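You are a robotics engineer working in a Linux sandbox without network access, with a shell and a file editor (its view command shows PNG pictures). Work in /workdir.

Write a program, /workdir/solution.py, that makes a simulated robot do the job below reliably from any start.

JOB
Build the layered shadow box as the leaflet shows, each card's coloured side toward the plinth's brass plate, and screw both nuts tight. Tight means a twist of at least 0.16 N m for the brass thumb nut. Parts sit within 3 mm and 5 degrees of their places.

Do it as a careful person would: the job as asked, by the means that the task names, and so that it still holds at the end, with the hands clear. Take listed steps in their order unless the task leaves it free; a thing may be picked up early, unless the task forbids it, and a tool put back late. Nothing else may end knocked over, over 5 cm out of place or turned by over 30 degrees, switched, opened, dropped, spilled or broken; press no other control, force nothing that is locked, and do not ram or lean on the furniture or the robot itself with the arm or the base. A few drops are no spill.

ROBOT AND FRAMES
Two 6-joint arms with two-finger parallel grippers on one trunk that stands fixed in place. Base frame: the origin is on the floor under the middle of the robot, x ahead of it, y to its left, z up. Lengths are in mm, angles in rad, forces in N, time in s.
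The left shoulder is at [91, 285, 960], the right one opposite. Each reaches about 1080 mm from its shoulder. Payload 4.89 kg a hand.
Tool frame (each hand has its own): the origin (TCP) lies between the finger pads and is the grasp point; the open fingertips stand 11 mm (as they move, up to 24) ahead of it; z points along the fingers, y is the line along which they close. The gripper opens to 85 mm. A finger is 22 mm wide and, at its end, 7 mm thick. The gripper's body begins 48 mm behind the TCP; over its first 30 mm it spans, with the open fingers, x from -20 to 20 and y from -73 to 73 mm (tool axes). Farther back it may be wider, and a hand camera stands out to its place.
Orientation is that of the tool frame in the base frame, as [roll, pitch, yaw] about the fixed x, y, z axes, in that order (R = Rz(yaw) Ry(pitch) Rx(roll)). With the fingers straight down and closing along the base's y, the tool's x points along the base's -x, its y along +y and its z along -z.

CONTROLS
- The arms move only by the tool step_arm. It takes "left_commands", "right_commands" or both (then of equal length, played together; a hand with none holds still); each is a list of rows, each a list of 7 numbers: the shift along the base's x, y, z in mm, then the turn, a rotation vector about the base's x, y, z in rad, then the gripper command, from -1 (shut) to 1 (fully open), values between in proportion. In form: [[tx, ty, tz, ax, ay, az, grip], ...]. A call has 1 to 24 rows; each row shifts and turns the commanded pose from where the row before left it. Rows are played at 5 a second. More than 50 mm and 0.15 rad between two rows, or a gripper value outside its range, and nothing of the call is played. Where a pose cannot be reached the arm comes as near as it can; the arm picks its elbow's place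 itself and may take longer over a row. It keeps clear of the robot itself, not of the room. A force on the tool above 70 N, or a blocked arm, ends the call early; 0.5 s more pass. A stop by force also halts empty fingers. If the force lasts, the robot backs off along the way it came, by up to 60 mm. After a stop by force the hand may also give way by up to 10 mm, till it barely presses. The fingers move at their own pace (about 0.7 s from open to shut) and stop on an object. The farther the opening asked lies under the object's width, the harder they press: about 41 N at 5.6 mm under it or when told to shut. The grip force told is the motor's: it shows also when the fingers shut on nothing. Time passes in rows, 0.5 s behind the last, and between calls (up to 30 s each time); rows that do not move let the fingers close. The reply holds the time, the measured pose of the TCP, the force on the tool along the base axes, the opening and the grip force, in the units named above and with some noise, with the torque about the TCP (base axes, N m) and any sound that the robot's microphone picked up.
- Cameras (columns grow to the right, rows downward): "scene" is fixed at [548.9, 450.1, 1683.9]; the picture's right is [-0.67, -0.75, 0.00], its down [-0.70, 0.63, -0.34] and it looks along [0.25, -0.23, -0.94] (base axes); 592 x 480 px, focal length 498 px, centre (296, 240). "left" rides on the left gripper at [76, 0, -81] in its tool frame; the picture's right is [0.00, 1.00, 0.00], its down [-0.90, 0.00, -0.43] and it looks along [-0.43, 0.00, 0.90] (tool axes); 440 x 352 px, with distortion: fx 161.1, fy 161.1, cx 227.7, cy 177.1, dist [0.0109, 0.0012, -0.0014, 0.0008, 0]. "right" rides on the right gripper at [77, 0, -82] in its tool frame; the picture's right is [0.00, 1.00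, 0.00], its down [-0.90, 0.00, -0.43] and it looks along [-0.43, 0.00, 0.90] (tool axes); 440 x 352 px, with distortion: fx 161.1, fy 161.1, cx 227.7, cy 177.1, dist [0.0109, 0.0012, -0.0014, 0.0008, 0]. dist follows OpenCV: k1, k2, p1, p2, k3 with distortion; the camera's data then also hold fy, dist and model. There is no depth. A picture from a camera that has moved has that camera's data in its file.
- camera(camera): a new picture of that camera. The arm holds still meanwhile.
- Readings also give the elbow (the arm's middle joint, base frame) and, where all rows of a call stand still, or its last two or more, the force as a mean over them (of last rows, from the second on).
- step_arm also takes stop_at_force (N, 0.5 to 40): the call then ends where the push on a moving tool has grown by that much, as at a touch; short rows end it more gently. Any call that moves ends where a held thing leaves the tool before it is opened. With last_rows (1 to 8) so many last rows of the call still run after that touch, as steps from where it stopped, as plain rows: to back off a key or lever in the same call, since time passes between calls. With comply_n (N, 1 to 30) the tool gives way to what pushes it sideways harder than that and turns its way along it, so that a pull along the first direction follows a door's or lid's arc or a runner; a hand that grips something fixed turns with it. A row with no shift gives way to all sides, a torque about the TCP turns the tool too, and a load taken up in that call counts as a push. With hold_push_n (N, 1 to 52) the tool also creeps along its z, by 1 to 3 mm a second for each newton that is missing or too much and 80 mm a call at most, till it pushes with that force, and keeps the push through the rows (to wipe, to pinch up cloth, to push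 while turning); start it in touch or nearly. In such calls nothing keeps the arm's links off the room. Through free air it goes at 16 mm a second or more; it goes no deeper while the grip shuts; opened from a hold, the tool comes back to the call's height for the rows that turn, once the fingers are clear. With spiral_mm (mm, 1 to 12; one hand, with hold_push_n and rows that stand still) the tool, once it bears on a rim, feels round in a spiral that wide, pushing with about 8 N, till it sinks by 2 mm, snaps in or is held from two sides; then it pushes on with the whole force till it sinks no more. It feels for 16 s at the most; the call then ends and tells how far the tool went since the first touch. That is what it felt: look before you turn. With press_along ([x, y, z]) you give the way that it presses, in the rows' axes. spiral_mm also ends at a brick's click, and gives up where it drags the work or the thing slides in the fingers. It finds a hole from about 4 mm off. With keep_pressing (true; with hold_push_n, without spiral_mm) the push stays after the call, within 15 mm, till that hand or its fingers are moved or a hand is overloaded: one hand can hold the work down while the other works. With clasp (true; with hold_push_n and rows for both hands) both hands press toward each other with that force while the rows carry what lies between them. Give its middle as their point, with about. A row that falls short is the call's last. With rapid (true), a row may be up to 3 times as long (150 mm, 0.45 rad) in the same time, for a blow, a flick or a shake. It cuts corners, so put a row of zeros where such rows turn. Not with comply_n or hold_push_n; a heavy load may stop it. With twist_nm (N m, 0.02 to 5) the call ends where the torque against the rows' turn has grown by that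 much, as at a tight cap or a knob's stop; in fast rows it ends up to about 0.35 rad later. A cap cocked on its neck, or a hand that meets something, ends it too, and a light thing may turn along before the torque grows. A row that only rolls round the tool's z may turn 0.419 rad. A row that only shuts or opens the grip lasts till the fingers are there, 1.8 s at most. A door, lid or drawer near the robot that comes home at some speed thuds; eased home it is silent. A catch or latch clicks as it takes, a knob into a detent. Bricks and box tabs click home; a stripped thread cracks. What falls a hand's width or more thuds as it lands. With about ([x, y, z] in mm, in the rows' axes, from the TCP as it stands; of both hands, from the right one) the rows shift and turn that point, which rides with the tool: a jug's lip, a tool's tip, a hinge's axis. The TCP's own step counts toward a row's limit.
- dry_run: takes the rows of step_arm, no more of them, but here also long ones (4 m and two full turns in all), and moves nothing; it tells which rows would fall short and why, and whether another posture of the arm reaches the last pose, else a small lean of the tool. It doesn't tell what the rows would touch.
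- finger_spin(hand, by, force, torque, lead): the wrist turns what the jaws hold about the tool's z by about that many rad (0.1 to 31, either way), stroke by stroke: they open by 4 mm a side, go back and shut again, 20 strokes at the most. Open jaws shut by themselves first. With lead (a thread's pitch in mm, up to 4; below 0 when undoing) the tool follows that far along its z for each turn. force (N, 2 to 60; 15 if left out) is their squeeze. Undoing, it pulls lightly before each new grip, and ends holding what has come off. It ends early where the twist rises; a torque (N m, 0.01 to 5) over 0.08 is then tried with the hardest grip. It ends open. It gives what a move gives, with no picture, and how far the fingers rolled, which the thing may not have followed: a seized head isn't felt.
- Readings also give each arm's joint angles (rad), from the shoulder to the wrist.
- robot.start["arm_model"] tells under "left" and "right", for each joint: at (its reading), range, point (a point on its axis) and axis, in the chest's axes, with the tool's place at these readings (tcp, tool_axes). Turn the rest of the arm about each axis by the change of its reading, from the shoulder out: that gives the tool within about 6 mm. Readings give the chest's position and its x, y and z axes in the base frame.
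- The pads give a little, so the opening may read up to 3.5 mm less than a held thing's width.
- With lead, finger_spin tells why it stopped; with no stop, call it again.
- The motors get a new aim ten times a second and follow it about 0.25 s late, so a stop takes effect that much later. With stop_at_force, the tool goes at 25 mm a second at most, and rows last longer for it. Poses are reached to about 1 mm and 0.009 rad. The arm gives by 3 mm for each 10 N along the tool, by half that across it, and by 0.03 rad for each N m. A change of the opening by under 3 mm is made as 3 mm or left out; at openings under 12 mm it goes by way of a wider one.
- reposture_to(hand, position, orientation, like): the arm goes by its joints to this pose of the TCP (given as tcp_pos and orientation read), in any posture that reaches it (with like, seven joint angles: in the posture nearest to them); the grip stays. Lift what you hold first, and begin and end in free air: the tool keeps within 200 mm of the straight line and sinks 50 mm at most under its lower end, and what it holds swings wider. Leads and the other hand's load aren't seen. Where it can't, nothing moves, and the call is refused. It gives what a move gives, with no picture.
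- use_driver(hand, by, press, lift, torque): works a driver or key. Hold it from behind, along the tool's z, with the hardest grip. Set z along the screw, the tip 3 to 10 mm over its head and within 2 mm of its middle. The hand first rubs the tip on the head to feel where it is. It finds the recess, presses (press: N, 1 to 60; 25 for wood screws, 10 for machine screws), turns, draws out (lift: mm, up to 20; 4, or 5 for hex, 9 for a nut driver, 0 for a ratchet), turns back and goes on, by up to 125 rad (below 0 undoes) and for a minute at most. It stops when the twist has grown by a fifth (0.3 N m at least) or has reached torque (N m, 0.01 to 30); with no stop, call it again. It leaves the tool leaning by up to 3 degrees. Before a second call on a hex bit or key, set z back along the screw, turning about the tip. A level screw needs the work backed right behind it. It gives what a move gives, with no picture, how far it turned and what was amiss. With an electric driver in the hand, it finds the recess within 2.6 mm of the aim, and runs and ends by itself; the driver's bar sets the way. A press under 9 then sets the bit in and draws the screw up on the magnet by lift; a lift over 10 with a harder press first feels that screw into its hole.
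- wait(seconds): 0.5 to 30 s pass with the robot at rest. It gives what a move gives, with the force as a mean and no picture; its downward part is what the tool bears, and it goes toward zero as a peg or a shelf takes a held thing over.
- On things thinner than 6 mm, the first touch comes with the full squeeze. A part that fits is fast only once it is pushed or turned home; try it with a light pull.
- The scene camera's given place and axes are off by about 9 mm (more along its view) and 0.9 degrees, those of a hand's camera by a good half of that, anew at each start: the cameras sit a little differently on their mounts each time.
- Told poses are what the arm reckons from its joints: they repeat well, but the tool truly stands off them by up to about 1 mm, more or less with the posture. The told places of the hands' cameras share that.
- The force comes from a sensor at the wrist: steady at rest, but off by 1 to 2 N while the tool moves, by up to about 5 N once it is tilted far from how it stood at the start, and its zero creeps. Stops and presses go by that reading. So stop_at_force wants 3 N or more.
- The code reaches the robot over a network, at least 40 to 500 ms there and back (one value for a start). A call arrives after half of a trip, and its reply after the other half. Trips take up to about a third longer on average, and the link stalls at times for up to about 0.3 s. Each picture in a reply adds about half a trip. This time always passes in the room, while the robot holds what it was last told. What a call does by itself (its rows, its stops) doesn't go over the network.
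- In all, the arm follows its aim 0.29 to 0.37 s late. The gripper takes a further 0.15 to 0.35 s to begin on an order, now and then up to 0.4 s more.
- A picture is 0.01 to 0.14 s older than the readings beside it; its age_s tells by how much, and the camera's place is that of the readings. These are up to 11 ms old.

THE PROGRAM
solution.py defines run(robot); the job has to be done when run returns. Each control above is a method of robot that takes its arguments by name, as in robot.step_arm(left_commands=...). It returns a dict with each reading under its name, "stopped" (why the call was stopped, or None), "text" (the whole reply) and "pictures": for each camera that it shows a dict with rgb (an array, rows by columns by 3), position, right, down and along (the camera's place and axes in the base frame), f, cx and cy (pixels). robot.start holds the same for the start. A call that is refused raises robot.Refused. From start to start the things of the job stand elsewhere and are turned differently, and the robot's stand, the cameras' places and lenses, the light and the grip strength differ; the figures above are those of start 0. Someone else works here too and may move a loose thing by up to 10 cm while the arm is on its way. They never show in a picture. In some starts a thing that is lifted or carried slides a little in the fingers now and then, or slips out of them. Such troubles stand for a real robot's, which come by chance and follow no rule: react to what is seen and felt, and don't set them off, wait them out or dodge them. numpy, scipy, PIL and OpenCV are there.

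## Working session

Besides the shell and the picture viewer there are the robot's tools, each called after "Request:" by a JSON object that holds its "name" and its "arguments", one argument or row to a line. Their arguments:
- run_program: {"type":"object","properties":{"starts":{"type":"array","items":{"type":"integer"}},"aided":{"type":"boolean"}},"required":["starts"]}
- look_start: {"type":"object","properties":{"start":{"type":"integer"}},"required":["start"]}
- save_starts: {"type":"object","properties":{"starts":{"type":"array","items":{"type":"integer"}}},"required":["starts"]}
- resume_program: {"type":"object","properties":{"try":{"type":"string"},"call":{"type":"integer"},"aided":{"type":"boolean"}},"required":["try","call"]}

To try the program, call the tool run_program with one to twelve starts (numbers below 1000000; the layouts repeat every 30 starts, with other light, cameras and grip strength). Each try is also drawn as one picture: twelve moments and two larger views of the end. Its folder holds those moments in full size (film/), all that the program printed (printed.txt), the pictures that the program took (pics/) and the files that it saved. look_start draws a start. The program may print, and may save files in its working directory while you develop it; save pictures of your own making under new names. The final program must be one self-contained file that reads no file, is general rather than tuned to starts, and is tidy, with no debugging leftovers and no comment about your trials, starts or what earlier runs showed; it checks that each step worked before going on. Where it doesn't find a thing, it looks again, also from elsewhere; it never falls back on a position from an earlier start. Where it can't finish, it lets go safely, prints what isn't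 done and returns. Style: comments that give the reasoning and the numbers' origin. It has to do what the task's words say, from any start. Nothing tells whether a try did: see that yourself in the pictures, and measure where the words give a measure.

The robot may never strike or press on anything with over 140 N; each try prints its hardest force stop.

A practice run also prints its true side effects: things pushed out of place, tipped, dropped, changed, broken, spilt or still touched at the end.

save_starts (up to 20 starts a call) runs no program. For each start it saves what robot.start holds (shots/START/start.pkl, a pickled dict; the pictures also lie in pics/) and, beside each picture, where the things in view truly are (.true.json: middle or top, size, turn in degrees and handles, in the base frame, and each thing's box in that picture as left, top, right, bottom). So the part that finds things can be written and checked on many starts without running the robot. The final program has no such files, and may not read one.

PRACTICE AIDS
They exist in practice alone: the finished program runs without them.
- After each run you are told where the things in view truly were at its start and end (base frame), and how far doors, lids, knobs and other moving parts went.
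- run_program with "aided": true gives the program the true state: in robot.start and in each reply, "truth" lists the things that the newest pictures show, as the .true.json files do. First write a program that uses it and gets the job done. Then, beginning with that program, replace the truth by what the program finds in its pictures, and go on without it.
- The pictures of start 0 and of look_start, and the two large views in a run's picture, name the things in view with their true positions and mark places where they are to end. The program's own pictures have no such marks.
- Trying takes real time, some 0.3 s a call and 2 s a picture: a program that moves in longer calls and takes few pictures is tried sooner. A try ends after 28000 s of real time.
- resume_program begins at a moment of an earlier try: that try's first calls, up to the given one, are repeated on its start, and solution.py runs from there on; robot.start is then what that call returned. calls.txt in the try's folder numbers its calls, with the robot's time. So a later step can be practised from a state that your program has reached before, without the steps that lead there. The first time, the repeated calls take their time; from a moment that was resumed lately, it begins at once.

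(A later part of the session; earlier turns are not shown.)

```bash
cd /workdir; sed -n 1,469p src/a_base.py
```

```text
"""Build the layered shadow box and screw its two thumb nuts tight.

The left arm does the work, because the right one cannot reach the plinth. The right hand
serves as a second camera that sees a carried card from the front.

Lengths are in mm and angles in degrees. A pose is a 4x4 matrix in the base frame.
"""
import collections
import contextlib
import itertools
import operator

import cv2
import numpy as np
from scipy.optimize import linear_sum_assignment
from scipy.sparse.csgraph import dijkstra
from scipy.spatial.transform import Rotation


class Trouble(Exception):
    """A step did not go as planned and may be tried again."""


class Slipped(Trouble):
    """The carried part has left the fingers."""


class NoWay(Trouble):
    """The arm cannot get there without touching something."""


class GiveUp(Exception):
    """The job cannot be finished."""


# ------------------------------------------------------------------------------- geometry

X, Y, Z = np.eye(3)
DOWN = np.diag([-1.0, 1.0, -1.0, 1.0])     # fingers straight down, camera toward the robot
norm = np.linalg.norm
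inv = np.linalg.inv
first = operator.itemgetter(0)             # options are tuples that begin with their merit


def shift(x, y=None, z=None):
    """Pure translation, from three numbers or one vector; arrays give arrays of poses."""
    way = np.asarray(x, float) if y is None else np.stack(np.broadcast_arrays(x, y, z), -1)
    poses = np.tile(np.eye(4), (*way.shape[:-1], 1, 1))
    poses[..., :3, 3] = way
    return poses


def turn(axis, angle=1.0):
    """Pure rotation by the rotation vector axis * angle; arrays give arrays of poses."""
    spin = np.asarray(angle, float)[..., None] * axis
    poses = shift(0 * spin)
    poses[..., :3, :3] = Rotation.from_rotvec(spin, degrees=True).as_matrix()
    return poses


def unit(v):
    return v / np.maximum(norm(v, axis=-1, keepdims=True), 1e-9)


def carry(pose, points):
    """Points given in the pose's frame, in the base frame."""
    return np.asarray(points, float) @ pose[:3, :3].T + pose[:3, 3]


def frame(origin, z, x_hint):
    """The pose with this z axis whose x axis is nearest to x_hint."""
    pose = shift(origin)
    pose[:3, 2] = unit(np.asarray(z, float))
    pose[:3, 1] = unit(np.cross(pose[:3, 2], x_hint))
    pose[:3, 0] = np.cross(pose[:3, 1], pose[:3, 2])
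    return pose


def between(a, b):
    """Translation and rotation vector, in base axes, that lead from pose a to pose b."""
    spin = Rotation.from_matrix(b[:3, :3] @ a[:3, :3].T).as_rotvec(degrees=True)
    return b[:3, 3] - a[:3, 3], spin


def sweep(a, b, step=12.0):
    """Poses along the straight way from a to b; a degree moves the wrist by about 3 mm."""
    way, spin = between(a, b)
    share = np.linspace(0, 1, int((norm(way) + 3 * norm(spin)) / step) + 2)[:, None]
    poses = np.tile(a, (len(share), 1, 1))
    poses[:, :3, 3] += share * way
    poses[:, :3, :3] = Rotation.from_rotvec(share * spin, degrees=True).as_matrix() @ a[:3, :3]
    return poses


def tilt_of(pose):
    return np.degrees(np.arccos(np.clip(pose[2, 2], -1, 1)))


def yaw_of(pose):
    return np.degrees(np.arctan2(pose[1, 0], pose[0, 0]))


class Boxes:
    """Oriented boxes: frames (..., k, 4, 4) at their middles and half sizes (k, 3)."""

    def __init__(self, frames, half):
        self.frames, self.half = frames, half

    @staticmethod
    def of(*extents):
        """From (x0, x1, y0, y1, z0, z1) tuples."""
        ends = np.array(extents, float).reshape(-1, 3, 2)
        return Boxes(shift(ends.mean(2)), np.ptp(ends, axis=2) / 2)

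    @staticmethod
    def join(sets):
        sets = sets or [Boxes.of()]
        return Boxes(np.concatenate([s.frames for s in sets], axis=-3),
                     np.concatenate([s.half for s in sets]))

    def at(self, poses):
        return Boxes(poses[..., None, :, :] @ self.frames, self.half)

    def gaps(self, others, cap=30.0):
        """For each of this set's poses, the clearance of each box to each of the other boxes,
        at most cap. Those have one pose, or as many as this set."""
        frames = self.frames.reshape(-1, len(self.half), 4, 4)
        back = np.broadcast_to(inv(others.frames), (len(frames), len(others.half), 4, 4))
        local = np.einsum("nmij,nkj->nkmi", back[..., :3, :], frames[..., 3], optimize=True)
        rough = norm(np.maximum(abs(local) - others.half, 0), axis=-1)
        n, k, m = np.nonzero(rough - norm(self.half, axis=1)[:, None] < cap)
        # Separating-axis test on the pairs that are near: 3 + 3 face normals, 9 edge pairs.
        rel = back[n, m] @ frames[n, k]
        r, t, a, b = rel[:, :3, :3], rel[:, :3, 3], others.half[m], self.half[k]
        q = abs(r)
        i, j = [1, 2, 0], [2, 0, 1]
        edges = (abs(t[:, j, None] * r[:, i] - t[:, i, None] * r[:, j])
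                 - a[:, i, None] * q[:, j] - a[:, j, None] * q[:, i]
                 - b[:, None, i] * q[:, :, j] - b[:, None, j] * q[:, :, i])
        edges = np.where(q < 0.999, edges / np.sqrt(np.maximum(1 - q * q, 1e-6)), -np.inf)
        apart = np.hstack([abs(t) - a - np.einsum("pij,pj->pi", q, b),
                           abs(np.einsum("pij,pi->pj", r, t)) - b - np.einsum("pij,pi->pj", q, a),
                           edges.reshape(-1, 9)]).max(1)
        gaps = np.full(rough.shape, cap)
        gaps[n, k, m] = np.minimum(apart, cap)
        return gaps

    def gap(self, others, cap=30.0):
        return self.gaps(others, cap).min((1, 2), initial=cap)

    def distance(self, points):
        """From each point to the nearest box; below zero inside it."""
        least = np.full(len(points), np.inf)
        for back, half in zip(inv(self.frames), self.half):
            least = np.minimum(least, (abs(carry(back, points)) - half).max(1))
        return least

    def hit(self, eye, rays):
        """At which multiple of each ray from the eye it first enters a box."""
        least = np.full(len(rays), np.inf)
        for back, half in zip(inv(self.frames), self.half):
            start, ray = carry(back, eye), rays @ back[:3, :3].T + 1e-9
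            near, far = (-half - start) / ray, (half - start) / ray
            enter, leave = np.minimum(near, far).max(1), np.maximum(near, far).min(1)
            least = np.where((0 < enter) & (enter < np.minimum(leave, least)), enter, least)
        return least


# ------------------------------------------------------------------------------- the parts
# Sizes were measured in calibrated pictures. Each part's origin is the middle of its foot.

PLINTH_TOP = 20.0           # the brass plate is on the plinth's -y face
ROD_X, ROD_TOP = 70.0, 141.0
WALL_X, WALL_HEIGHT = 67.0, 101.0       # a wall's middle; its grooves face its own +x
CARD_HEIGHT = 100.0         # a card's coloured side is its -y face
GROOVE_PITCH = 14.0
ROOF_THICKNESS, CREST_TOP = 8.0, 38.0
NUT_COLLAR, NUT_HEAD, NUT_HEIGHT = 5.0, 10.0, 15.0      # the head's underside, middle and top
BOARD_THICKNESS = 9.0
ROOM_WALL = 350.0           # from the middle of the board's place on the table

# The leaflet's order, from the back of the box to the front.
LAYERS = ("yellow card", "pink card", "purple card", "blue card", "green card", "black card",
          "clear pane")

SOLIDS = {
    "plinth": Boxes.of((-88, 88, -62, 62, 0, PLINTH_TOP),
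                       (-73, -67, -3, 3, PLINTH_TOP, ROD_TOP), (67, 73, -3, 3, PLINTH_TOP, ROD_TOP)),
    "wall": Boxes.of((-10, 4, -56, 56, 0, WALL_HEIGHT), (-10, 10, -52, 52, 0, WALL_HEIGHT)),
    "card": Boxes.of((-62, 62, -1.5, 1.5, 0, CARD_HEIGHT)),
    "roof": Boxes.of(*((-88, 88, y0, y1, 0, ROOF_THICKNESS) for y0, y1 in ((-9, 9), (-62, -48), (48, 62))),
                     (-88, -50, -62, 62, 0, ROOF_THICKNESS), (50, 88, -62, 62, 0, ROOF_THICKNESS),
                     (-26, 26, -6, 6, ROOF_THICKNESS, CREST_TOP)),
    "nut": Boxes.of((-12, 12, -12, 12, 0, NUT_HEIGHT)),
    "holder": Boxes.of((-44, 44, -10, -2, 0, 14), (-44, 44, 2, 10, 0, 14)),
    "pin": Boxes.of((-3, 3, -3, 3, 0, 21)),
    # The board's origin is the middle of its top, with x pointing away from the robot.
    "board": Boxes.of((-180, 180, -255, 255, -BOARD_THICKNESS, 0)),
    # The table's origin lies under the board's; the room's wall runs along its left edge.
    "table": Boxes.of((-200, 400, -280, 340, -40, 0), (-900, 600, ROOM_WALL, 450, -700, 1200)),
    # The leaflet's origin is the middle of its lower edge; x runs up its leaning face.
    "leaflet": Boxes.of((0, 305, -210, 210, -10, 0)),
}
GRIP_WIDTH = {"wall": 20.0, "card": 3.0, "roof": 12.0, "nut": 24.0}

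# The flat parts as slabs: a frame in the middle with y across the large faces, and the size.
SLABS = {"card": (shift(0, 0, CARD_HEIGHT / 2), (124, 3, CARD_HEIGHT)),
         "wall": (shift(0, 0, WALL_HEIGHT / 2) @ turn(Z, 90), (104, 20, WALL_HEIGHT)),
         "roof": (shift(0, 0, ROOF_THICKNESS / 2) @ turn(X, 90), (176, ROOF_THICKNESS, 124))}


class Thing:
    def __init__(self, name, kind, pose):
        self.name, self.kind, self.pose = name, kind, pose

    @property
    def boxes(self):
        return SOLIDS[self.kind].at(self.pose)

    @property
    def place(self):
        return self.pose[:3, 3]

    @property
    def middle(self):
        """The middle of its main box, in its own frame."""
        return SOLIDS[self.kind].frames[0, :3, 3]


# ------------------------------------------------------------------------------- the arms


def fingertip(opening):
    """How far the fingertips stand ahead of the TCP: they swing on links 57 mm long."""
    return 24.2 - 57 + np.sqrt(57 ** 2 - (opening / 2 - 5) ** 2)


def gripper_boxes(opening):
    """Pads, finger links, knuckles, palm, camera, its bracket and flange in the tool's frame.
    The sizes were found by touching the table's edge."""
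    tip, inner = fingertip(opening), opening / 2
    knuckle = 63 + opening / 8.5
    sides = [(-x, x, s * inner, s * (inner + y), back, front) for s in (-1, 1)
             for x, y, back, front in ((11, 7.5, tip - 38, tip), (8, 13.5, tip - 42, tip - 6),
                                       (16, 36, tip - 62, tip - 41),
                                       (20, 18 + (knuckle - inner) / 2, -55, tip - 62))]
    return Boxes.of(*sides, (-20, 20, -inner, inner, -55, -48),
                    (-20, 20, -knuckle, knuckle, -84, -55),
                    (-38, 38, -38, 38, -150, -75), (38, 108, -24, 24, -125, -70),
                    (-54, -38, -17, 17, -125, -78), (-42, 42, -42, 42, -285, -150))


class Posture:
    """Closed-form inverse kinematics of one arm for an array of tool poses.

    The lengths are read off robot.start["arm_model"]: the base axis stands at (60, +-420),
    the shoulder at z 960, the links are 425 and 392 long, the wrist's centre lies 242 behind
    the TCP and 134 inward of the arm's plane, and the wrist's two offsets are 100 and 127.
    """

    def __init__(self, side, poses):
        self.shoulder = np.array([60.0, 420.0 * side, 960.0])
        z = poses[:, :3, 2]
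        self.centre = poses[:, :3, 3] - 242 * z
        out = self.centre - self.shoulder
        heading = (np.arctan2(out[:, 1], out[:, 0])
                   + side * np.arcsin(134 / np.maximum(norm(out[:, :2], axis=1), 135)))
        self.normal = np.stack([-np.sin(heading), np.cos(heading), 0 * heading], 1)
        self.link = unit(np.cross(z, self.normal))
        self.wrist = self.centre - 100 * self.link + 127 * side * self.normal
        self.stretch = norm(self.wrist - self.shoulder, axis=1)
        self.roll = np.degrees(np.arccos(np.clip(-(poses[:, :3, 0] * self.link).sum(1), -1, 1)))
        self.skew = np.degrees(np.arcsin(np.clip(abs((z * self.normal).sum(1)), 0, 1)))
        along = unit(self.wrist - self.shoulder)
        bend = np.arccos(np.clip((self.stretch ** 2 + 392 ** 2 - 425 ** 2)
                                 / (2 * 392 * self.stretch), -1, 1))[:, None]
        self.forearm = np.cos(bend) * along - np.sin(bend) * np.cross(along, self.normal)
        self.fold = 90 + np.degrees(np.arctan2(-(self.forearm * self.link).sum(1),
                                               (np.cross(self.forearm, self.normal) * self.link).sum(1)))
        self.inward = -side * self.normal

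    def spare(self, room_wall):
        """The least reserve, in mm or degrees, to any of the arm's limits."""
        return np.min([814 - self.stretch,              # 817 is a straight elbow
                       self.stretch - 200,
                       168 - self.roll,                 # the last joint turns +-175
                       178 - self.fold,                # the wrist's first joint ends at 183
                       65 - self.skew,                  # at 90 the wrist is singular
                       room_wall - 88 - self.wrist[:, 1]], axis=0)  # its housing is 75 thick

    def boxes(self):
        """The wrist's housings, the forearm, and the upper arm, which lies 138 inward of it."""
        forearm, inward = self.forearm, self.inward
        upper = self.wrist - 392 * forearm - self.shoulder
        frames = np.tile(np.eye(4), (len(forearm), 4, 1, 1))
        for k, (middle, x) in enumerate(((self.centre - 50 * self.link, self.link),
                                         (self.wrist + 64 * inward, self.link),
                                         (self.wrist - 196 * forearm, forearm),
                                         (self.shoulder + upper / 2 + 138 * inward, unit(upper)))):
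            frames[:, k, :3] = np.stack([x, self.normal, np.cross(x, self.normal), middle], 2)
        return Boxes(frames, np.array([[90.0, 45, 45], [45, 110, 45], [230, 45, 45], [275, 70, 65]]))


class Arm:
    """One arm: its readings, what it carries, and moves that keep clear of the known things."""

    def __init__(self, world, hand):
        self.world, self.hand = world, hand
        self.side = 1 if hand == "left" else -1
        self.asked = 85.0           # the opening asked for
        self.load = None            # the carried Thing
        self.hold = None            # its pose in the tool's frame
        self.first_hold = None      # the same before any sliding; None for a makeshift hold

    # -- state

    def reading(self, name):
        return self.world.readings[f"{self.hand}_{name}"]

    @property
    def pose(self):
        pose = shift(self.reading("tcp_pos"))
        pose[:3, :3] = Rotation.from_euler("xyz", self.reading("orientation")).as_matrix()
        return pose

    @property
    def opening(self):
        return self.reading("opening")

    def boxes(self, poses=None, opening=None):
        poses = self.pose[None] if poses is None else poses
        opening = self.opening if opening is None else opening
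        return Boxes.join([gripper_boxes(opening).at(poses), Posture(self.side, poses).boxes()])

    def laden(self, poses, opening):
        """The arm's boxes with those of its load, which may have slid down in the fingers."""
        load = [SOLIDS[self.load.kind].at(shift(-slide * Z) @ poses @ self.hold)
                for slide in (0, 6) if self.load]
        return Boxes.join([self.boxes(poses, opening), *load])

    def spare(self, poses):
        return Posture(self.side, poses).spare(self.world.room_wall)

    # -- planning

    def route(self, goal, margin):
        """Poses to pass on the way to the goal, or None: the shortest way through a small
        graph of poses above both ends, whose edges are checked only when a way uses them."""
        start = self.pose
        fixed = self.world.obstacles(self, self.load)

        def free(poses):
            gaps = self.laden(poses, max(self.opening, self.asked)).gaps(fixed)
            return np.c_[gaps.reshape(len(poses), -1), self.spare(poses) + margin]

        nodes = [start, goal]
        for end in (start, goal):
            home = unit((Posture(self.side, end[None]).shoulder - end[:3, 3]) * (1, 1, 0))
            nodes += [shift(up * Z + back * home) @ end
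                      for up in (0, 25, 60, 100, 150) for back in (0, 20, 50, 120) if up + back]
            nodes += [shift(-back * end[:3, 2]) @ end for back in (30, 80)]
        for x, y, z in itertools.product((560, 700), (150, 320), (1020, 1100)):
            place = shift(x, y if self.side > 0 else y - 400, z)
            nodes += [place @ turn(Z, yaw) @ DOWN for yaw in (-120, -50, 50, 120)]
        for pose in sweep(start, goal, 90.0)[1:-1]:
            level = max(start[2, 3], goal[2, 3]) - pose[2, 3]
            nodes += [shift(out, 0, level + up) @ pose for out in (-40, 0, 40) for up in (0, 25)]
        nodes = np.array(nodes)
        room = free(nodes)
        if room[1].min() < -3:
            return None
        # What is close together at either end may stay as close on the way.
        need = np.minimum(margin, room[:2].min(0) - 1.5)
        nodes = nodes[(room >= need).all(1)]
        cosine = (np.einsum("aij,bij->ab", nodes[:, :3, :3], nodes[:, :3, :3]) - 1) / 2
        cost = (40 + norm(nodes[:, None, :3, 3] - nodes[None, :, :3, 3], axis=2)
                + 4 * np.degrees(np.arccos(np.clip(cosine, -1, 1))))
        if self.load:
            # Should the load slip, it had better fall a short way and far from the table's edge.
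            x, y, z = carry(inv(self.world.one("table").pose), (nodes @ self.hold)[:, :3, 3]).T
            risk = z / 200 + np.maximum(z + 50 - np.minimum(x + 200, y + 280), 0) / 50
            cost *= 1 + risk[:, None] + risk
        checked = set()
        while True:
            length, before = dijkstra(cost, indices=0, return_predecessors=True)
            if np.isinf(length[1]):
                return None
            way = [1]
            while way[0]:
                way.insert(0, before[way[0]])
            for a, b in zip(way, way[1:]):
                if (a, b) not in checked:
                    if (free(sweep(nodes[a], nodes[b])) < need).any():
                        cost[a, b] = cost[b, a] = np.inf
                        break
                    checked.add((a, b))
            else:
                return list(nodes[way[1:]])

    # -- moving

    def rows(self, way=np.zeros(3), spin=np.zeros(3), step=36.0, swing=7.5):
        """Equal rows for a straight move, each of at most step mm and swing degrees."""
        count = int(np.ceil(max(norm(way) / step, norm(spin) / swing, 1e-6)))
        row = [*(np.asarray(way) / count), *np.radians(spin / count), self.asked / 42.5 - 1]
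        return [[float(v) for v in row]] * count

    def take(self, reply):
        """Note a reply's readings, and whether the load is still between the fingers."""
        self.world.readings = reply
        if self.load:
            self.load.pose = self.pose @ self.hold
            if self.opening < GRIP_WIDTH[self.load.kind] / 3 or "left the tool" in str(reply["stopped"]):
                name, self.load = self.load.name, None
                raise Slipped(f"the {name} slipped out of the fingers")
        return reply["stopped"]

    def play(self, rows, **options):
        """Play rows; returns why they were stopped, if they were."""
        for k in range(0, len(rows), 24):
            commands = {f"{self.hand}_commands": rows[k:k + 24]}
            stopped = self.take(self.world.robot.step_arm(**commands, **options))
            if stopped:
                return stopped
        return None

    def follow(self, poses, step=36.0):
        """Go through the poses, pausing at each so that the lagging arm cuts no corner."""
        rows = []
        for a, b in zip([self.pose] + poses, poses):
            rows += self.rows(*between(a, b), step) + self.rows()
        stopped = self.play(rows)
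        if stopped:
            raise Trouble(f"the {self.hand} arm was {stopped}")
        if max(map(norm, between(self.pose, poses[-1]))) > 10:
            raise NoWay(f"the {self.hand} arm fell short of its goal")

    def travel(self, goal, opening=None):
        if opening is not None:
            self.asked = opening
        way = self.route(goal, 10.0) or self.route(goal, 4.0) or self.route(goal, 1.0)
        if way is None:
            raise NoWay(f"no free way for the {self.hand} arm")
        self.follow(way)

    def settle(self, goal, point=np.zeros(3)):
        """Go straight to the goal and take out what is left of the error at this tool point."""
        self.follow([goal], step=15.0)
        for _ in range(3):
            error = carry(goal, point) - carry(self.pose, point)
            spin = between(self.pose, goal)[1]
            if norm(spin) > 0.45:
                self.follow([goal])
            elif norm(error) > 0.35:
                self.follow([shift(error) @ self.pose])
            else:
                break

    def feel(self, way, force, speed=25.0):
        """Move straight until the push grows by force; returns whether it touched."""
        return bool(self.play(self.rows(way, step=speed / 5) + self.rows(), stop_at_force=force))

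    def grip(self, opening):
        self.asked = opening
        self.play(self.rows())

    def release(self, opening):
        self.load = None
        self.grip(opening)
```

```bash
cd /workdir; cat dev/bench.py; cat /tmp/b2.py; cat dev/lab.py; cat dev/spy.py; cat dev/drop.py dev/want.py; cat dev/build.sh; cat dev/ed.py
```

```text
"""all fallen-part pictures with truth: CASES = [(label, S, part, views, truth)]"""
exec(open('/workdir/dev/falls.py').read())
MORE=[('022_start210',(23,24),'pink card'),('022_start219',(44,45),'green card'),('022_start223',(11,12),'wall'),('022_start223',(30,31),'yellow card'),('022_start223',(53,54),'blue card'),('022_start223',(76,77),'clear pane'),('022_start232',(18,19),'yellow card'),('023_start246',(28,29),'purple card'),('023_start249',(37,38),'blue card'),('023_start249',(41,42),'blue card'),('023_start249',(46,47),'blue card'),('023_start257',(59,60),'roof')]
def cases(which=None):
    items=list(fall_cases('runs/021*'))+MORE
    for k,c in enumerate(items):
        if which and k not in which: continue
        if len(c)>3:
            S,p,vs=load_fall(c); yield f'{k} {c[0][-3:]} {c[2][:6]}',S,p,vs[:2],vs[2:],dict(centre=c[3],yaw=c[4],tilt=c[5])
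        else:
            run,ns,name=c; V=[load_case(glob.glob(f'/workdir/runs/{run}/{n:03d}_*.pkl')[0]) for n in ns]; S=sight_of(V[0])
            for v in V: v.camera=S.cameras['left']
            S.world.built={t:s for t,s in S.world.built.items() if t.name!=name}
            p=[t for t in S.world.things if t.name==name][0]
            T=[t for v in V[::-1] for t in v.d['truth'] if t_kind(t)[1]==name]
            yield f'{k} {run[-3:]} {name[:6]}',S,p,V,[],min(T,key=lambda t:norm(t['centre']-p.place))
def desc(p,th): return f"{carry(p,(0,0,HH[th.kind]/2)).round(0)} y{yaw_of(p):.0f} t{tilt_of(p):.0f}"
def true_pose(S,p,V,T):
    m=np.array((0,0,HH[p.kind]/2)); P=[]
    for az in range(0,360,15):
        R=turn(np.array([np.cos(np.radians(az)),np.sin(np.radians(az)),0]),T['tilt'])
        for s in np.arange(0,360,3.):
            q=R@turn(Z,s)
            if abs((yaw_of(q)-T['yaw']+180)%360-180)<2 or (abs(q[2,0])>.9 and s%9==0): P.append(shift(T['centre'])@q@shift(-m))
    P=np.array(P); rate=S.rater(p,V); P=P[np.argsort(-rate(P,3.))[:3]]
    return climb(rate,P,1.5*LOOSE,m,S.dice)[0]
exec(open('/workdir/dev/bench.py').read())
for lab,S,p,V,close,T in cases(eval(sys.argv[1])):
    t=time.time(); m=np.array((0,0,HH[p.kind]/2)); P=S.fallen_poses(p,V); e=norm((P@shift(m))[:,:3,3]-T['centre'],axis=1); mer=S.rater(p,V,1,True)(P,2.)
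    t1=time.time()-t; ok=S.match(p,V,np.array([p.pose,*P]),False); tot,cnt=evidence(V,OUTLINES[p.name],p.pose[None],S.blinds(p))
    print(lab,'cand',np.flatnonzero(e<10)[:2],f'{mer[e<10].max(initial=0):.0f}/{mer[e>25].max(initial=0):.0f}',ok,'err',norm(carry(p.pose,m)-T['centre']).round(0),f'tilt {tilt_of(p.pose):.0f}/{T["tilt"]} sup {S.support([p],V):.2f} ev {tot[0]/max(cnt[0],1):.2f} {t1:.0f}s',flush=True)
"""offline lab: loads the sources and saved pictures with truth"""
import sys,glob,pickle,time,os,numpy as np,cv2
sys.path.insert(0,'/workdir/dev')
from mont import mont
np.set_printoptions(precision=2,suppress=True,linewidth=200)
for _f in ('a_base','b_vision','b_sight','c_job'): exec(compile(open(f'/workdir/src/{_f}.py').read(),_f,'exec'))
if not hasattr(Thing,'outline'): Thing.outline=property(lambda s:OUTLINES[s.name])
NAMES={'yellow':'yellow card','pink':'pink card','purple':'purple card','blue':'blue card','green':'green card','black':'black card','pane':'clear pane'}
HH={'plinth':141,'wall':101,'card':100,'roof':38,'nut':15}
def t_kind(t):
    n=t['name']
    for k in ('plinth','wall','roof','nut'):
        if k in n: return k,k
    for k in NAMES:
        if k in n: return 'card',NAMES[k]
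    return None,None
def t_pose(t):
    k,_=t_kind(t); h=HH[k]; R=turn(Z,t['yaw']); c=np.array(t['centre'],float)
    if k=='nut' and t['tilt']>3: R=turn(X,-t['tilt']) if t['tilt']>80 and c[1]>515 else turn(Y,-t['tilt'])
    P=shift(c)@R@shift(0,0,-h/2)
    for z in (749,740,769,870,878):
        if t['tilt']<=3 and abs(P[2,3]-z)<1.1: P[2,3]=z
    return P
def tool_pose(st,h):
    P=shift(st[h+'_tcp_pos']); P[:3,:3]=Rotation.from_euler('xyz',st[h+'_orientation']).as_matrix(); return P
def blinds_of(st):
    return Boxes.join([gripper_boxes(st[h+'_opening']).at(tool_pose(st,h)) for h in('left','right')])
def load_view(f,cams):
    d=pickle.load(open(f,'rb')); c,p=list(d['pictures'].items())[0]
    v=View(p,cams.setdefault(c,Camera()),blinds_of(d['state'])); v.d=d; v.name=f.split('/')[-1][:-4]; return v
RUNS=sorted(glob.glob("/workdir/runs/01[01]_start*"))
def true_things(views):
    T={}
    for v in views:
        for t in v.d['truth']:
            k,n=t_kind(t)
            if k and not any(x.name==n and norm(x.place-t_pose(t)[:3,3])<8 for x in T.values()): T[len(T)]=Thing(n,k,t_pose(t))
    T=list(T.values()); y=[t for t in T if 'yellow' in t.name][0]; B=shift(y.place[0],y.place[1]-182,749)
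    T+=[Thing('board','board',B)]+[Thing('holder','holder',B@shift(x,yy,0)@turn(Z,-90)) for x,yy in((-70,182),(0,182),(70,182),(140,182),(5,-182),(72,-182),(140,-182))]
    return T+[Thing('table','table',B@shift(0,0,-9)),Thing('leaflet','leaflet',B@shift(188.5,0,-9)@turn(Y,-60))]
def draw(v,things,s=3,others=(),reach=2):
    im=cv2.resize((v.light**(1/2.2)*255).astype(np.uint8)[...,::-1],None,fx=s,fy=s,interpolation=cv2.INTER_CUBIC).copy()
    for t in things:
        e=v.edges(OUTLINES[t.name],t.pose[None],Boxes.join([o.boxes for o in (*things,*others) if o is not t])); seen=e.seen
        if not len(seen): continue
        o,c=v.offsets(e,reach)
        for p,oo,cc in zip(v.project(seen),o,c):
            cv2.circle(im,tuple(np.round(((p+.5)*s-.5)*4).astype(int).tolist()),4,(0,255,0) if abs(oo)<.6 and cc>.1 else (0,0,255),-1,cv2.LINE_AA,2)
    return im
def twist_of(P): return np.r_[P[:3,3],Rotation.from_matrix(P[:3,:3]).as_rotvec(degrees=True)]
class Replay:
    """stands in for the robot: hands out the saved pictures in order"""
    def __init__(s,files): s.files=list(files); s.start=None
    def camera(s,camera):
        d=pickle.load(open(s.files.pop(0),'rb')); s.world.readings=d['state']; s.d=d; return d
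def replay_sight(files):
    rb=Replay(files); w=World(rb); rb.world=w; S=Sight(w); w.left.travel=lambda *a:None; return S
def err(x,T,up=None):
    c=[t for t in T if t.name==x.name]
    if not c: return None
    up=up or (0,0,{'card':100,'nut':10}.get(x.kind,0)); t=min(c,key=lambda t:norm(t.place-x.place))
    sp=between(t.pose,x.pose)[1]
    if x.kind=='nut': sp=np.degrees(np.cross(t.pose[:3,2],x.pose[:3,2]))+(t.pose[:3,2]@x.pose[:3,2]<0)*180
    elif x.kind in('roof','holder') or 'pane' in x.name: sp=min((between(t.pose,x.pose@h)[1] for h in HALF_TURNS[::3]),key=norm)
    return np.r_[carry(x.pose,up)-carry(t.pose,up),sp]
def load_case(f):
    """a view of a spied run with the cameras and things as they were"""
    d=pickle.load(open(f,'rb')); c,p=list(d['pictures'].items())[0]; cam=Camera(); cam.pose,cam.white=d['cameras'][c]
    v=View(p,cam,blinds_of(d['state'])); v.d=d; v.name=f.split('/')[-1][:-4]; return v
def sight_of(v):
    S=replay_sight([]); w=S.world; d=v.d; w.readings=d['state']; w.things=[Thing(*t) for t in d['things']]; w.built={w.things[i]:s for i,s in d['built'].items()}
    for k,(p,wh) in d['cameras'].items(): S.cameras[k].pose,S.cameras[k].white=p,wh
    return S
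def truth_things(v): return [Thing(t_kind(t)[1],t_kind(t)[0],t_pose(t)) for t in v.d['truth'] if t_kind(t)[0]]
def crop(v,point,half=24,s=5):
    p=v.project(carry(inv(v.pose),point)); M=np.array([[s,0,s*(half-p[0])],[0,s,s*(half-p[1])]],float)
    return (cv2.warpAffine(v.light,M,(2*half*s,2*half*s),flags=cv2.INTER_CUBIC).clip(0,1)**(1/2.2)*255).astype(np.uint8)[...,::-1].copy()


# ---- development only: logging and picture saving
import pickle, time
_print = print
def log(*a):
    with open('log.txt', 'a') as f: _print(*a, file=f)
def print(*a):
    log('PRINT', *a); _print(*a)
np.set_printoptions(precision=1, suppress=True, linewidth=200)
_NAMES = {'yellow':'yellow card','pink':'pink card','purple':'purple card','blue':'blue card','green':'green card','black':'black card','pane':'clear pane'}
def _tname(t):
    for k in ('plinth','wall','roof','nut'):
        if k in t['name']: return k
    for k in _NAMES:
        if k in t['name']: return _NAMES[k]
_truth = []
def _vs(th):
    h = {'plinth':141,'wall':101,'card':100,'roof':38,'nut':15}.get(th.kind, 0); mid = carry(th.pose, (0, 0, h / 2))
    s = f"{th.name} {mid} yaw {yaw_of(th.pose):.1f} tilt {tilt_of(th.pose):.1f}"
    c = [t for t in _truth if _tname(t) == th.name]
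    if c:
        t = min(c, key=lambda t: norm(t['centre'] - mid)); s += f" | err {mid - t['centre']} yaw {t['yaw']} tilt {t['tilt']}"
    return s
_look = Sight.look
_count = [0]
def look(self, hand='left'):
    import inspect
    _S[0] = self
    w = self.world; rb = w.robot; tag = [f.function for f in inspect.stack()[1:7] if f.function not in ('look_from', 'look_at', 'wrapped', '<listcomp>', '<lambda>')][0]
    class R:
        def camera(s, camera):
            s.r = rb.camera(camera=camera); return s.r
    w.robot = R()
    try: v = _look(self, hand); r = w.robot.r
    finally: w.robot = rb
    d = dict(r); d['state'] = {k: x for k, x in w.readings.items() if k not in ('pictures', 'text', 'truth')}
    d['things'] = [(t.name, t.kind, t.pose.copy()) for t in w.things]; d['load'] = w.things.index(w.left.load) if w.left.load else None; d['hold'] = w.left.hold
    d['built'] = {w.things.index(t): s for t, s in w.built.items()}; d['cameras'] = {k: (c.pose, c.white) for k, c in self.cameras.items()}
    pickle.dump(d, open(f'{_count[0]:03d}_{tag}_{hand}.pkl', 'wb')); v.number = _count[0]; _count[0] += 1
    _truth[:] = r.get('truth', [])
    return v
Sight.look = look
def _wrap(cls, name, before=False):
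    f = getattr(cls, name, None)
    if f is None: return
    def wrapped(self, *a, **k):
        w = self.world; t0 = time.time(); out = 'raised'
        th = next((x for x in a if isinstance(x, Thing)), None) or next((x.part for x in a if isinstance(x, Grasps)), None) or w.left.load
        try:
            out = f(self, *a, **k); return out
        finally:
            o = round(out, 1) if isinstance(out, float) else (out[0][-22:], round(out[1], 1)) if isinstance(out, tuple) else out if isinstance(out, (bool, np.bool_, str)) else ''
            log(f"t={w.readings['t']:.0f} #{_count[0]-1} {name} {o} {_vs(th) if th else ''} sup {getattr(self,'last',0):.2f} {np.round(np.hstack(self.__dict__.pop('dbg')),2).tolist() if 'dbg' in self.__dict__ else ''} ({time.time()-t0:.0f}s)")
    setattr(cls, name, wrapped)
_support = Sight.support
_bs = Brass.support
def bs(self, pose):
    _S[0].last = _bs(self, pose); return _S[0].last
Brass.support = bs
_S = [None]
def support(self, things, views):
    s = _support(self, things, views); self.last = max(s, getattr(self, 'last', 0)) if _in_refit[0] else s; return s
_in_refit = [False]
_refit = Sight.refit
def refit(self, *a, **k):
    self.last = 0; _in_refit[0] = True
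    try: return _refit(self, *a, **k)
    finally: _in_refit[0] = False
Sight.refit = refit
Sight.support = support
for _n in ('match', 'calibrate', 'confirm', 'check_load', 'height_over_seat', 'find_again', 'calibrate_right', 'measure_hold'): _wrap(Sight, _n)
for _n in ("rake", 'thread', 'stage_nut', 'press_home', 'spin'): _wrap(Job, _n)
_grip = Job.grip
def grip(self, arm, g):
    try: _grip(self, arm, g)
    finally:
        if not g.by_top and g.part.kind != 'nut' or self.world.astray(g.part):
            log(f"t={self.world.readings['t']:.0f} GRIP {arm.hand} {g.part.name} top={g.by_top} w={g.width} tip {norm(between(g.tool, inv(g.hold))[1]):.0f} at {carry(inv(g.hold), fingertip(0) * Z)} z {g.pose[:3, 2] * 10} left {between(arm.pose, g.pose)[0]} opening {arm.opening} F {np.array(arm.reading('ft_force'))}")
Job.grip = grip
_take = Arm.take
_seen = {}
def take(self, reply):
    if 'first touch' in reply.get('text', ''): log('   spiral', reply['text'][:0], np.array(reply[self.hand + '_tcp_pos']))
    if reply.get('stopped') and 'torque asked' not in reply['stopped']: log(f"   t={reply['t']} stopped: {reply['stopped'][:90]} tcp {np.array(reply[self.hand + '_tcp_pos'])}")
    return _take(self, reply)
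Arm.take = take

def _guard(f):
    def run(robot):
        try: f(robot)
        except Exception as e:
            import traceback; log(traceback.format_exc()); _print('CRASH', repr(e)[:100])
    return run
run = _guard(run)

# ---- development only: lets parts fall at a random moment of the carry, to practise the recovery
_dice = np.random.default_rng(int(time.time() * 1000) % 2 ** 31)
_armed = [None]
_play = Arm.play
def play(self, rows, **options):
    if _armed[0] is not None and self.load is _armed[0] and len(rows) > 6 and not options and self.hand == 'left':
        _armed[0] = None
        k = int(_dice.integers(1, len(rows) - 1)); self.asked = GRIP_WIDTH[self.load.kind] + 9
        rows = [list(r) for r in rows[:k + 2]]
        for r in rows[k - 1:]: r[6] = self.asked / 42.5 - 1
        load, self.load = self.load, None
        _play(self, rows + self.rows() * 2); load.pose = self.pose @ self.hold
        log('DROP', load.name, 'row', k, 'foot', load.place)
        raise Slipped(f'the {load.name} was dropped')
    return _play(self, rows, **options)
Arm.play = play
_take_part = Job.take
def _take2(self, grasp):
    _take_part(self, grasp)
    if WANT(grasp.part): _armed[0] = grasp.part
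Job.take = _take2

_dropped = collections.Counter()
_p = {'wall': 0.15, 'card': 0.4, 'roof': 0.3, 'nut': 0}
def WANT(part):
    _dropped[part] += 1
    return _dropped[part] == 1 and _dice.random() < _p[part.kind] * (1.8 if 'pane' in part.name else 1)
Job.fit_nut = lambda *a: None
#!/bin/bash
# dev/build.sh [extra files]: writes solution.py
cd /workdir; cat src/a_base.py src/b_vision.py src/b_sight.py src/c_job.py "$@" > solution.py; python -m py_compile solution.py && wc -l solution.py
def sub(s,a,b):
    assert s.count(a)==1,(s.count(a),a)
    return s.replace(a,b)
def cut(s,a,b,new):
    i=s.index(a); j=s.index(b,i); return s[:i]+new+s[j:]
class F:
    def __init__(s,n): s.p=f'/workdir/src/{n}.py'; s.s=open(s.p).read()
    def sub(s,a,b): s.s=sub(s.s,a,b); return s
    def cut(s,a,b,new): s.s=cut(s.s,a,b,new); return s
    def __enter__(s): return s
    def __exit__(s,t,*a):
        if t is None: open(s.p,'w').write(s.s)
```

```bash
cd /workdir; grep -n "^def \|^class \|    def " src/b_vision.py | tr '\n' ';' ; echo; awk '/^def evidence/,/^def fit/' src/b_vision.py; grep -n "roof" src/b_vision.py; cat /tmp/v.py
```

```text
18:def lit(paint, up):;23:def likeness(colours, expected):;30:class Outline:;37:    def __init__(self, *arrays):;41:    def __getitem__(self, index):;44:    def __add__(self, other):;47:    def top(self):;51:def prism(corners, bottom, top, paint, rim, step=5.0, hole=False):;58:    def line(start, way, normals, spans):;71:def oblong(x0, x1, y0, y1):;75:def circle(radius, x=0.0, count=8):;80:def wall_outline():;101:def card_outline(name):;137:class Camera:;140:    def __init__(self):;151:class View:;154:    def __init__(self, picture, camera, blinds):;170:    def pose(self):;173:    def project(self, seen):;177:    def rays(self, pixels):;181:    def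 colours(self, pixels):;185:    def shows(self, seen, blinds):;200:    def edges(self, outline, poses, blinds):;226:    def beside(self, edges, reach):;232:    def offsets(self, edges, reach):;251:    def strokes(self, paint, place):;269:    def oblongs(self, ends, width, height):;304:def evidence(views, outline, poses, blinds, reach=2.0):;320:def merit_of(views, outline, poses, blinds, reach=2.0):;326:def nudge(twist):;331:def climb(rate, poses, slack, middle, dice, effort=300):;345:def lever(points, pull):;350:def fit(views, things, loose, scenery, reaches=(3, 2, 1.5, 1.5)):;396:def brass_shares(view):;402:    def near(values, where, reach):;415:class Brass:;422:    def __init__(self, views, place, blinds, yellow):;445:    def fill(self, poses):;463:    def rate(self, poses, _=None):;467:    def support(self, pose):;473:class Ground:;479:    def __init__(self, place, blinds):;485:    def lift(self, poses):;491:    def rest(self, poses):;494:    def wobble(self, poses):;
def evidence(views, outline, poses, blinds, reach=2.0):
    """For each pose, the sum of what speaks for it, and the number of points in sight.

    A point counts 1 if the colour inside it is right and differs from that outside it.
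    """
    total, count = np.zeros((2, len(poses)))
    for view in views:
        edges = view.edges(outline, poses, blinds)
        inside, outside = view.beside(edges, reach)
        match = likeness(inside, edges.colour)
        edge = np.clip(norm(inside - outside, axis=1) / 0.15, 0, 1)
        total += np.bincount(edges.pose, 0.15 * match + 0.1 * edge + 0.75 * match * edge, len(poses))
        count += np.bincount(edges.pose, minlength=len(poses))
    return total, count


def merit_of(views, outline, poses, blinds, reach=2.0):
    """Evidence beyond what chance gives, so that more points in sight are no gain as such."""
    total, count = evidence(views, outline, poses, blinds, reach)
    return total - 0.25 * count


def nudge(twist):
    """Poses for shifts along, and turns about, a frame's own axes."""
    return shift(twist[..., :3]) @ turn(twist[..., 3:])


def climb(rate, poses, slack, middle, dice, effort=300):
    """Improve each pose by random steps about this middle, first as large as the slack and
    then ever smaller, while rate(poses, reach) looks ever more closely. Best first."""
    for size in (1.0, 0.8, 0.6, 0.45, 0.3, 0.2, 0.15, 0.1):
        twists = size * dice.normal(size=(len(poses), max(24, effort // len(poses)), 6)) * slack
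        twists *= dice.random(twists.shape) < 0.6
        twists[:, 0] = 0
        steps = nudge(twists.reshape(-1, 6)).reshape(len(poses), -1, 4, 4)
        tries = poses[:, None] @ shift(middle) @ steps @ shift(-middle)
        merit = rate(tries.reshape(-1, 4, 4), 2 + 0.3 * size * max(slack[:3])).reshape(len(poses), -1)
        poses = tries[np.arange(len(poses)), merit.argmax(1)]
    return poses[np.argsort(-merit.max(1))]


def lever(points, pull):
    """How far small shifts and turns of a frame move points in it across their edges."""
    return np.hstack([pull, np.radians(np.cross(points, pull))])


def fit(views, things, loose, scenery, reaches=(3, 2, 1.5, 1.5)):
126:    "roof": (prism(oblong(-88, 88, -62, 62), 0, ROOF_THICKNESS, "walnut", 14)
exec(open('/workdir/dev/lab.py').read())
ims=[]; sc=float(sys.argv[1])
for a in sys.argv[2:]:
  run,ns=a.split(':')
  for n in ns.split(','):
    f=glob.glob(f'/workdir/runs/{run}/{int(n):03d}_*.pkl')[0]; v=load_case(f); S=sight_of(v); w=S.world
    show=[w.things[v.d['load']]] if v.d['load'] is not None else [t for t in w.things if t.kind in('plinth','wall','roof','card')]
    ims.append(draw(v,show,sc,[t for t in w.things if t not in show]))
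while len(ims)%2: ims.append(0*ims[0])
cv2.imwrite('/tmp/v.png',np.vstack([np.hstack(ims[i:i+2]) for i in range(0,len(ims),2)]))
```

```bash
cd /workdir; for r in 023_start244 023_start253 023_start257 023_start241 023_start243 023_start255 023_start258 023_start261; do echo == $r; awk '/confirm .* roof/{f=1} f' runs/$r/log.txt | cut -c1-190 | head -9; done
```

```text
== 023_start244
t=486 #52 confirm True roof [694.1 254.  768. ] yaw 89.9 tilt 0.0 | err [ 0.1 -1.   0. ] yaw -90.0 tilt 0 sup 0.68  (1s)
t=523 #54 check_load True roof [856.3 253.7 924.4] yaw -90.0 tilt 0.2 | err [0.3 0.7 0.4] yaw 90.0 tilt 0 sup 0.54  (6s)
   t=539.9 stopped: stopped in row 6 (left hand): the force on the tool changed by as much as was asked; the c tcp [856.8 255.5 927.2]
   spiral  [855.2 256.6 908.7]
   t=548.7 stopped: stopped in row 3 (left hand): it sank and bears again, or is held from two sides; the comm tcp [855.2 256.6 908.7]
t=550 #54 thread  roof [855.3 253.8 891.7] yaw -90.4 tilt 4.2 | err [ -0.7   0.8 -32.3] yaw 90.0 tilt 0 sup 0.00  (30s)
t=554 #56 height_over_seat 0.2 roof [855.9 254.2 889. ] yaw -90.5 tilt 0.0 | err [ 0.9  0.2 -0. ] yaw 90.0 tilt 0 sup 0.52  (2s)
t=566 #57 confirm True nut [601.1 509.3 749.1] yaw 178.6 tilt 16.9 | err [ 0.1 -0.7  0.1] yaw 160.0 tilt 22 sup 0.91  (1s)
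t=602 #59 match True nut [669.6 254.  756.5] yaw -0.3 tilt 0.0 | err [-0.4 -1.   0.5] yaw -22.0 tilt 0 sup 0.87  (0s)
== 023_start253
t=532 #55 confirm True roof [693.6 304.7 768. ] yaw -90.1 tilt 0.0 | err [-0.4 -0.3 -0. ] yaw -90.0 tilt 0 sup 0.53  (1s)
t=561 #57 check_load True roof [837.4 319.  925. ] yaw 85.9 tilt 0.5 | err [-0.6 -1.  -0. ] yaw 86.0 tilt 1 sup 0.56  (6s)
   t=574.6 stopped: stopped in row 4 (left hand): the force on the tool changed by as much as was asked; the c tcp [839.9 319.5 929.4]
   spiral  [839.1 320.6 922.1]
   t=578.0 stopped: stopped in row 3 (left hand): it sank and bears again, or is held from two sides; the comm tcp [839.1 320.6 922.1]
   t=579.7 stopped: stopped in row 5 (left hand): the force on the tool changed by as much as was asked; the c tcp [839.4 320.8 921.1]
t=580 #57 thread  roof [839.2 319.9 900.9] yaw 86.1 tilt 2.2 | err [  1.2  -0.1 -24.1] yaw 86.0 tilt 1 sup 0.00  (18s)
t=583 #59 height_over_seat 0.3 roof [838.3 318.8 889. ] yaw 85.8 tilt 0.0 | err [ 0.3 -0.2 -0. ] yaw 86.0 tilt 0 sup 0.57  (1s)
t=598 #60 confirm True nut [687.2 548.6 756.5] yaw 5.1 tilt 0.0 | err [ 0.2 -0.4  0.5] yaw 141.0 tilt 0 sup 0.96  (1s)
== 023_start257
t=489 #52 confirm True roof [684.9 214.  768. ] yaw -176.2 tilt 0.0 | err [-0.1  0.  -0. ] yaw -176.0 tilt 0 sup 0.58  (1s)
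t=512 #54 check_load True roof [853.3 260.  924.9] yaw -90.2 tilt 0.3 | err [-0.7 -0.   0.9] yaw -90.0 tilt 0 sup 0.63  (7s)
   t=524.3 stopped: stopped in row 4 (left hand): the force on the tool changed by as much as was asked; the c tcp [854.8 260.1 929.5]
   spiral  [854.8 261.7 922.1]
   t=528.3 stopped: stopped in row 3 (left hand): it sank and bears again, or is held from two sides; the comm tcp [854.8 261.7 922.1]
   t=529.9 stopped: stopped in row 5 (left hand): the force on the tool changed by as much as was asked; the c tcp [854.8 261.8 921.9]
t=530 #54 thread  roof [854.9 260.8 901.9] yaw -89.3 tilt 2.5 | err [  0.9   0.8 -22.1] yaw -90.0 tilt 0 sup 0.00  (18s)
t=533 #56 height_over_seat inf roof [855.  259.9 889. ] yaw -89.5 tilt 0.0 | err [ -1.   -1.1 -12. ] yaw -89.0 tilt 7 sup 0.29  (2s)
   t=550.4 stopped: stopped in row 16 (left hand): the force on the tool changed by as much as was asked; the  tcp [855.8 260.3 942.7]
== 023_start241
t=511 #58 confirm True roof [694.1 254.8 768. ] yaw 90.1 tilt 0.0 | err [ 0.1 -0.2 -0. ] yaw -90.0 tilt 0 sup 0.74  (1s)
t=543 #60 check_load True roof [854.6 256.6 918.7] yaw -89.4 tilt 1.0 | err [-0.4  0.6  0.7] yaw 91.0 tilt 1 sup 0.52  (7s)
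   t=559.4 stopped: stopped in row 16 (left hand): the force on the tool changed by as much as was asked; the  tcp [855.9 256.9 919.7]
t=559 #60 thread  roof [856.  256.5 893.7] yaw -90.1 tilt 0.4 | err [  1.    0.5 -24.3] yaw 91.0 tilt 1 sup 0.00  (11s)
t=562 #62 height_over_seat 2.4 roof [856.2 256.6 889. ] yaw -89.9 tilt 0.0 | err [ 0.2  1.6 -2. ] yaw 90.0 tilt 2 sup 0.50  (2s)
   t=569.3 stopped: stopped in row 23 (left hand): the force on the tool changed by as much as was asked; the  tcp [856.3 256.6 932.6]
t=571 #62 press_home True roof [856.2 256.6 889. ] yaw -89.9 tilt 0.0 | err [ 0.2  1.6 -2. ] yaw 90.0 tilt 2 sup 0.00  (8s)
t=580 #63 confirm True nut [650.9 395.4 756.5] yaw 2.0 tilt 0.0 | err [-0.1  0.4  0.5] yaw 148.0 tilt 0 sup 0.94  (0s)
t=593 #64 check_load True nut [856.  326.1 906.2] yaw -10.1 tilt 0.4 | err [0.  0.1 0.2] yaw 136.0 tilt 1 sup 0.87  (2s)
== 023_start243
t=467 #52 confirm True roof [694.4 255.4 768. ] yaw 89.9 tilt 0.0 | err [ 0.4  0.4 -0. ] yaw -90.0 tilt 0 sup 0.83  (1s)
t=495 #54 check_load True roof [858.2 255.5 914.7] yaw -89.8 tilt 0.3 | err [1.2 0.5 0.7] yaw 90.0 tilt 1 sup 0.55  (6s)
t=498 #56 check_load True roof [856.9 256.1 924.7] yaw -90.3 tilt 0.3 | err [0.9 0.1 0.7] yaw 90.0 tilt 1 sup 0.47  (3s)
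t=515 #56 thread  roof [856.4 256.1 891.5] yaw -90.2 tilt 0.2 | err [  0.4   0.1 -32.5] yaw 90.0 tilt 1 sup 0.00  (7s)
t=518 #58 height_over_seat 0.4 roof [856.8 255.9 889. ] yaw -90.2 tilt 0.0 | err [ 0.8  0.9 -0. ] yaw 90.0 tilt 0 sup 0.51  (2s)
t=530 #59 confirm True nut [655.  559.5 747.5] yaw 1.2 tilt 0.0 | err [ 0.  -0.5  0.5] yaw -111.0 tilt 0 sup 0.94  (1s)
t=565 #61 match True nut [691.  254.7 756.5] yaw 4.3 tilt 0.0 | err [ 0.  -0.3  0.5] yaw 126.0 tilt 0 sup 0.88  (1s)
t=565 #61 find_again  nut [691.  254.7 756.5] yaw 4.3 tilt 0.0 | err [ 0.  -0.3  0.5] yaw 126.0 tilt 0 sup 0.88  (6s)
t=565 #61 stage_nut  nut [691.  254.7 756.5] yaw 4.3 tilt 0.0 | err [ 0.  -0.3  0.5] yaw 126.0 tilt 0 sup 0.00  (49s)
== 023_start255
t=438 #52 confirm True roof [694.8 254.2 768. ] yaw 89.9 tilt 0.0 | err [ 0.8 -0.8  0. ] yaw -90.0 tilt 0 sup 0.77  (1s)
t=474 #54 check_load True roof [855.7 254.9 925. ] yaw -90.2 tilt 0.5 | err [-0.3 -0.1  1. ] yaw 90.0 tilt 1 sup 0.56  (5s)
t=488 #54 thread  roof [855.9 255.3 892.8] yaw -90.2 tilt 0.7 | err [ -0.1   0.3 -31.2] yaw 90.0 tilt 1 sup 0.00  (12s)
t=491 #56 height_over_seat 2.5 roof [856.7 255.2 889. ] yaw -90.1 tilt 0.0 | err [ 0.7  0.2 -2. ] yaw 90.0 tilt 2 sup 0.51  (3s)
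   t=498.7 stopped: stopped in row 23 (left hand): the force on the tool changed by as much as was asked; the  tcp [857.2 255.2 932. ]
t=500 #56 press_home True roof [856.7 255.2 889. ] yaw -90.1 tilt 0.0 | err [ 0.7  0.2 -2. ] yaw 90.0 tilt 2 sup 0.00  (10s)
t=515 #57 confirm True nut [601.5  78.5 749. ] yaw 136.7 tilt 17.9 | err [ 0.5 -0.5  0. ] yaw 168.0 tilt 21 sup 0.91  (0s)
t=538 #59 match True nut [671.2 253.8 756.5] yaw -0.1 tilt 0.0 | err [ 0.2 -0.2  0.5] yaw 27.0 tilt 0 sup 0.93  (1s)
t=538 #59 find_again  nut [671.2 253.8 756.5] yaw -0.1 tilt 0.0 | err [ 0.2 -0.2  0.5] yaw 27.0 tilt 0 sup 0.93  (5s)
== 023_start258
t=664 #65 confirm True roof [693.9 254.2 768. ] yaw -90.1 tilt 0.0 | err [-0.1 -0.8  0. ] yaw -90.0 tilt 0 sup 0.57  (1s)
t=687 #67 check_load True roof [864.6 252.6 924.8] yaw -92.4 tilt 0.3 | err [-0.4 -0.4  0.8] yaw -92.0 tilt 0 sup 0.59  (6s)
t=708 #67 thread  roof [865.3 252.5 893.5] yaw -92.4 tilt 0.2 | err [  0.3  -0.5 -30.5] yaw -92.0 tilt 0 sup 0.00  (11s)
t=712 #69 height_over_seat 2.4 roof [865.4 252.8 889. ] yaw -92.3 tilt 0.0 | err [ 0.4 -0.2 -2. ] yaw -92.0 tilt 2 sup 0.46  (1s)
   t=720.2 stopped: stopped in row 23 (left hand): the force on the tool changed by as much as was asked; the  tcp [865.5 252.8 931.8]
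t=722 #69 press_home True roof [865.4 252.8 889. ] yaw -92.3 tilt 0.0 | err [ 0.4 -0.2 -2. ] yaw -92.0 tilt 2 sup 0.00  (10s)
t=747 #70 confirm True nut [678.2 478.8 756.5] yaw -0.0 tilt 0.0 | err [ 0.2 -1.2  0.5] yaw -142.0 tilt 0 sup 0.95  (1s)
t=775 #72 match True nut [669.4 253.  756.5] yaw -5.4 tilt 0.0 | err [ 0.4 -1.   0.5] yaw -140.0 tilt 0 sup 0.88  (0s)
t=775 #72 find_again  nut [669.4 253.  756.5] yaw -5.4 tilt 0.0 | err [ 0.4 -1.   0.5] yaw -140.0 tilt 0 sup 0.88  (4s)
== 023_start261
t=465 #56 confirm True roof [694.  254.1 768. ] yaw 89.8 tilt 0.0 | err [-0.  -0.9  0. ] yaw -90.0 tilt 0 sup 0.75  (1s)
t=497 #58 check_load True roof [854.  254.4 924.9] yaw -90.5 tilt 0.6 | err [-0.  -0.6 -0.1] yaw 90.0 tilt 0 sup 0.59  (7s)
t=511 #58 thread  roof [855.6 254.9 894. ] yaw -90.9 tilt 0.2 | err [  1.6  -0.1 -31. ] yaw 90.0 tilt 0 sup 0.00  (11s)
t=514 #60 height_over_seat -0.0 roof [855.  254.8 889. ] yaw -90.9 tilt 0.0 | err [-0.  -1.2 -0. ] yaw 89.0 tilt 0 sup 0.55  (2s)
t=523 #61 confirm True nut [690.8 377.4 756.5] yaw 0.2 tilt 0.0 | err [ 0.8 -0.6  0.5] yaw -4.0 tilt 0 sup 0.93  (1s)
t=534 #62 check_load True nut [855.7 325.  905.1] yaw -9.6 tilt 0.1 | err [ 0.7 -1.  -0.9] yaw -14.0 tilt 0 sup 0.91  (1s)
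   t=544.9 stopped: stopped in row 5 (left hand): the force on the tool changed by as much as was asked; the c tcp [856.  325.1 911.5]
t=545 #62 thread  nut [855.8 325.3 890.8] yaw -10.1 tilt 0.2 | err [  0.8  -0.7 -15.2] yaw -14.0 tilt 0 sup 0.00  (7s)
t=703 #62 spin ('o the torque asked for', 6.0)  sup 0.00  (229s)
```

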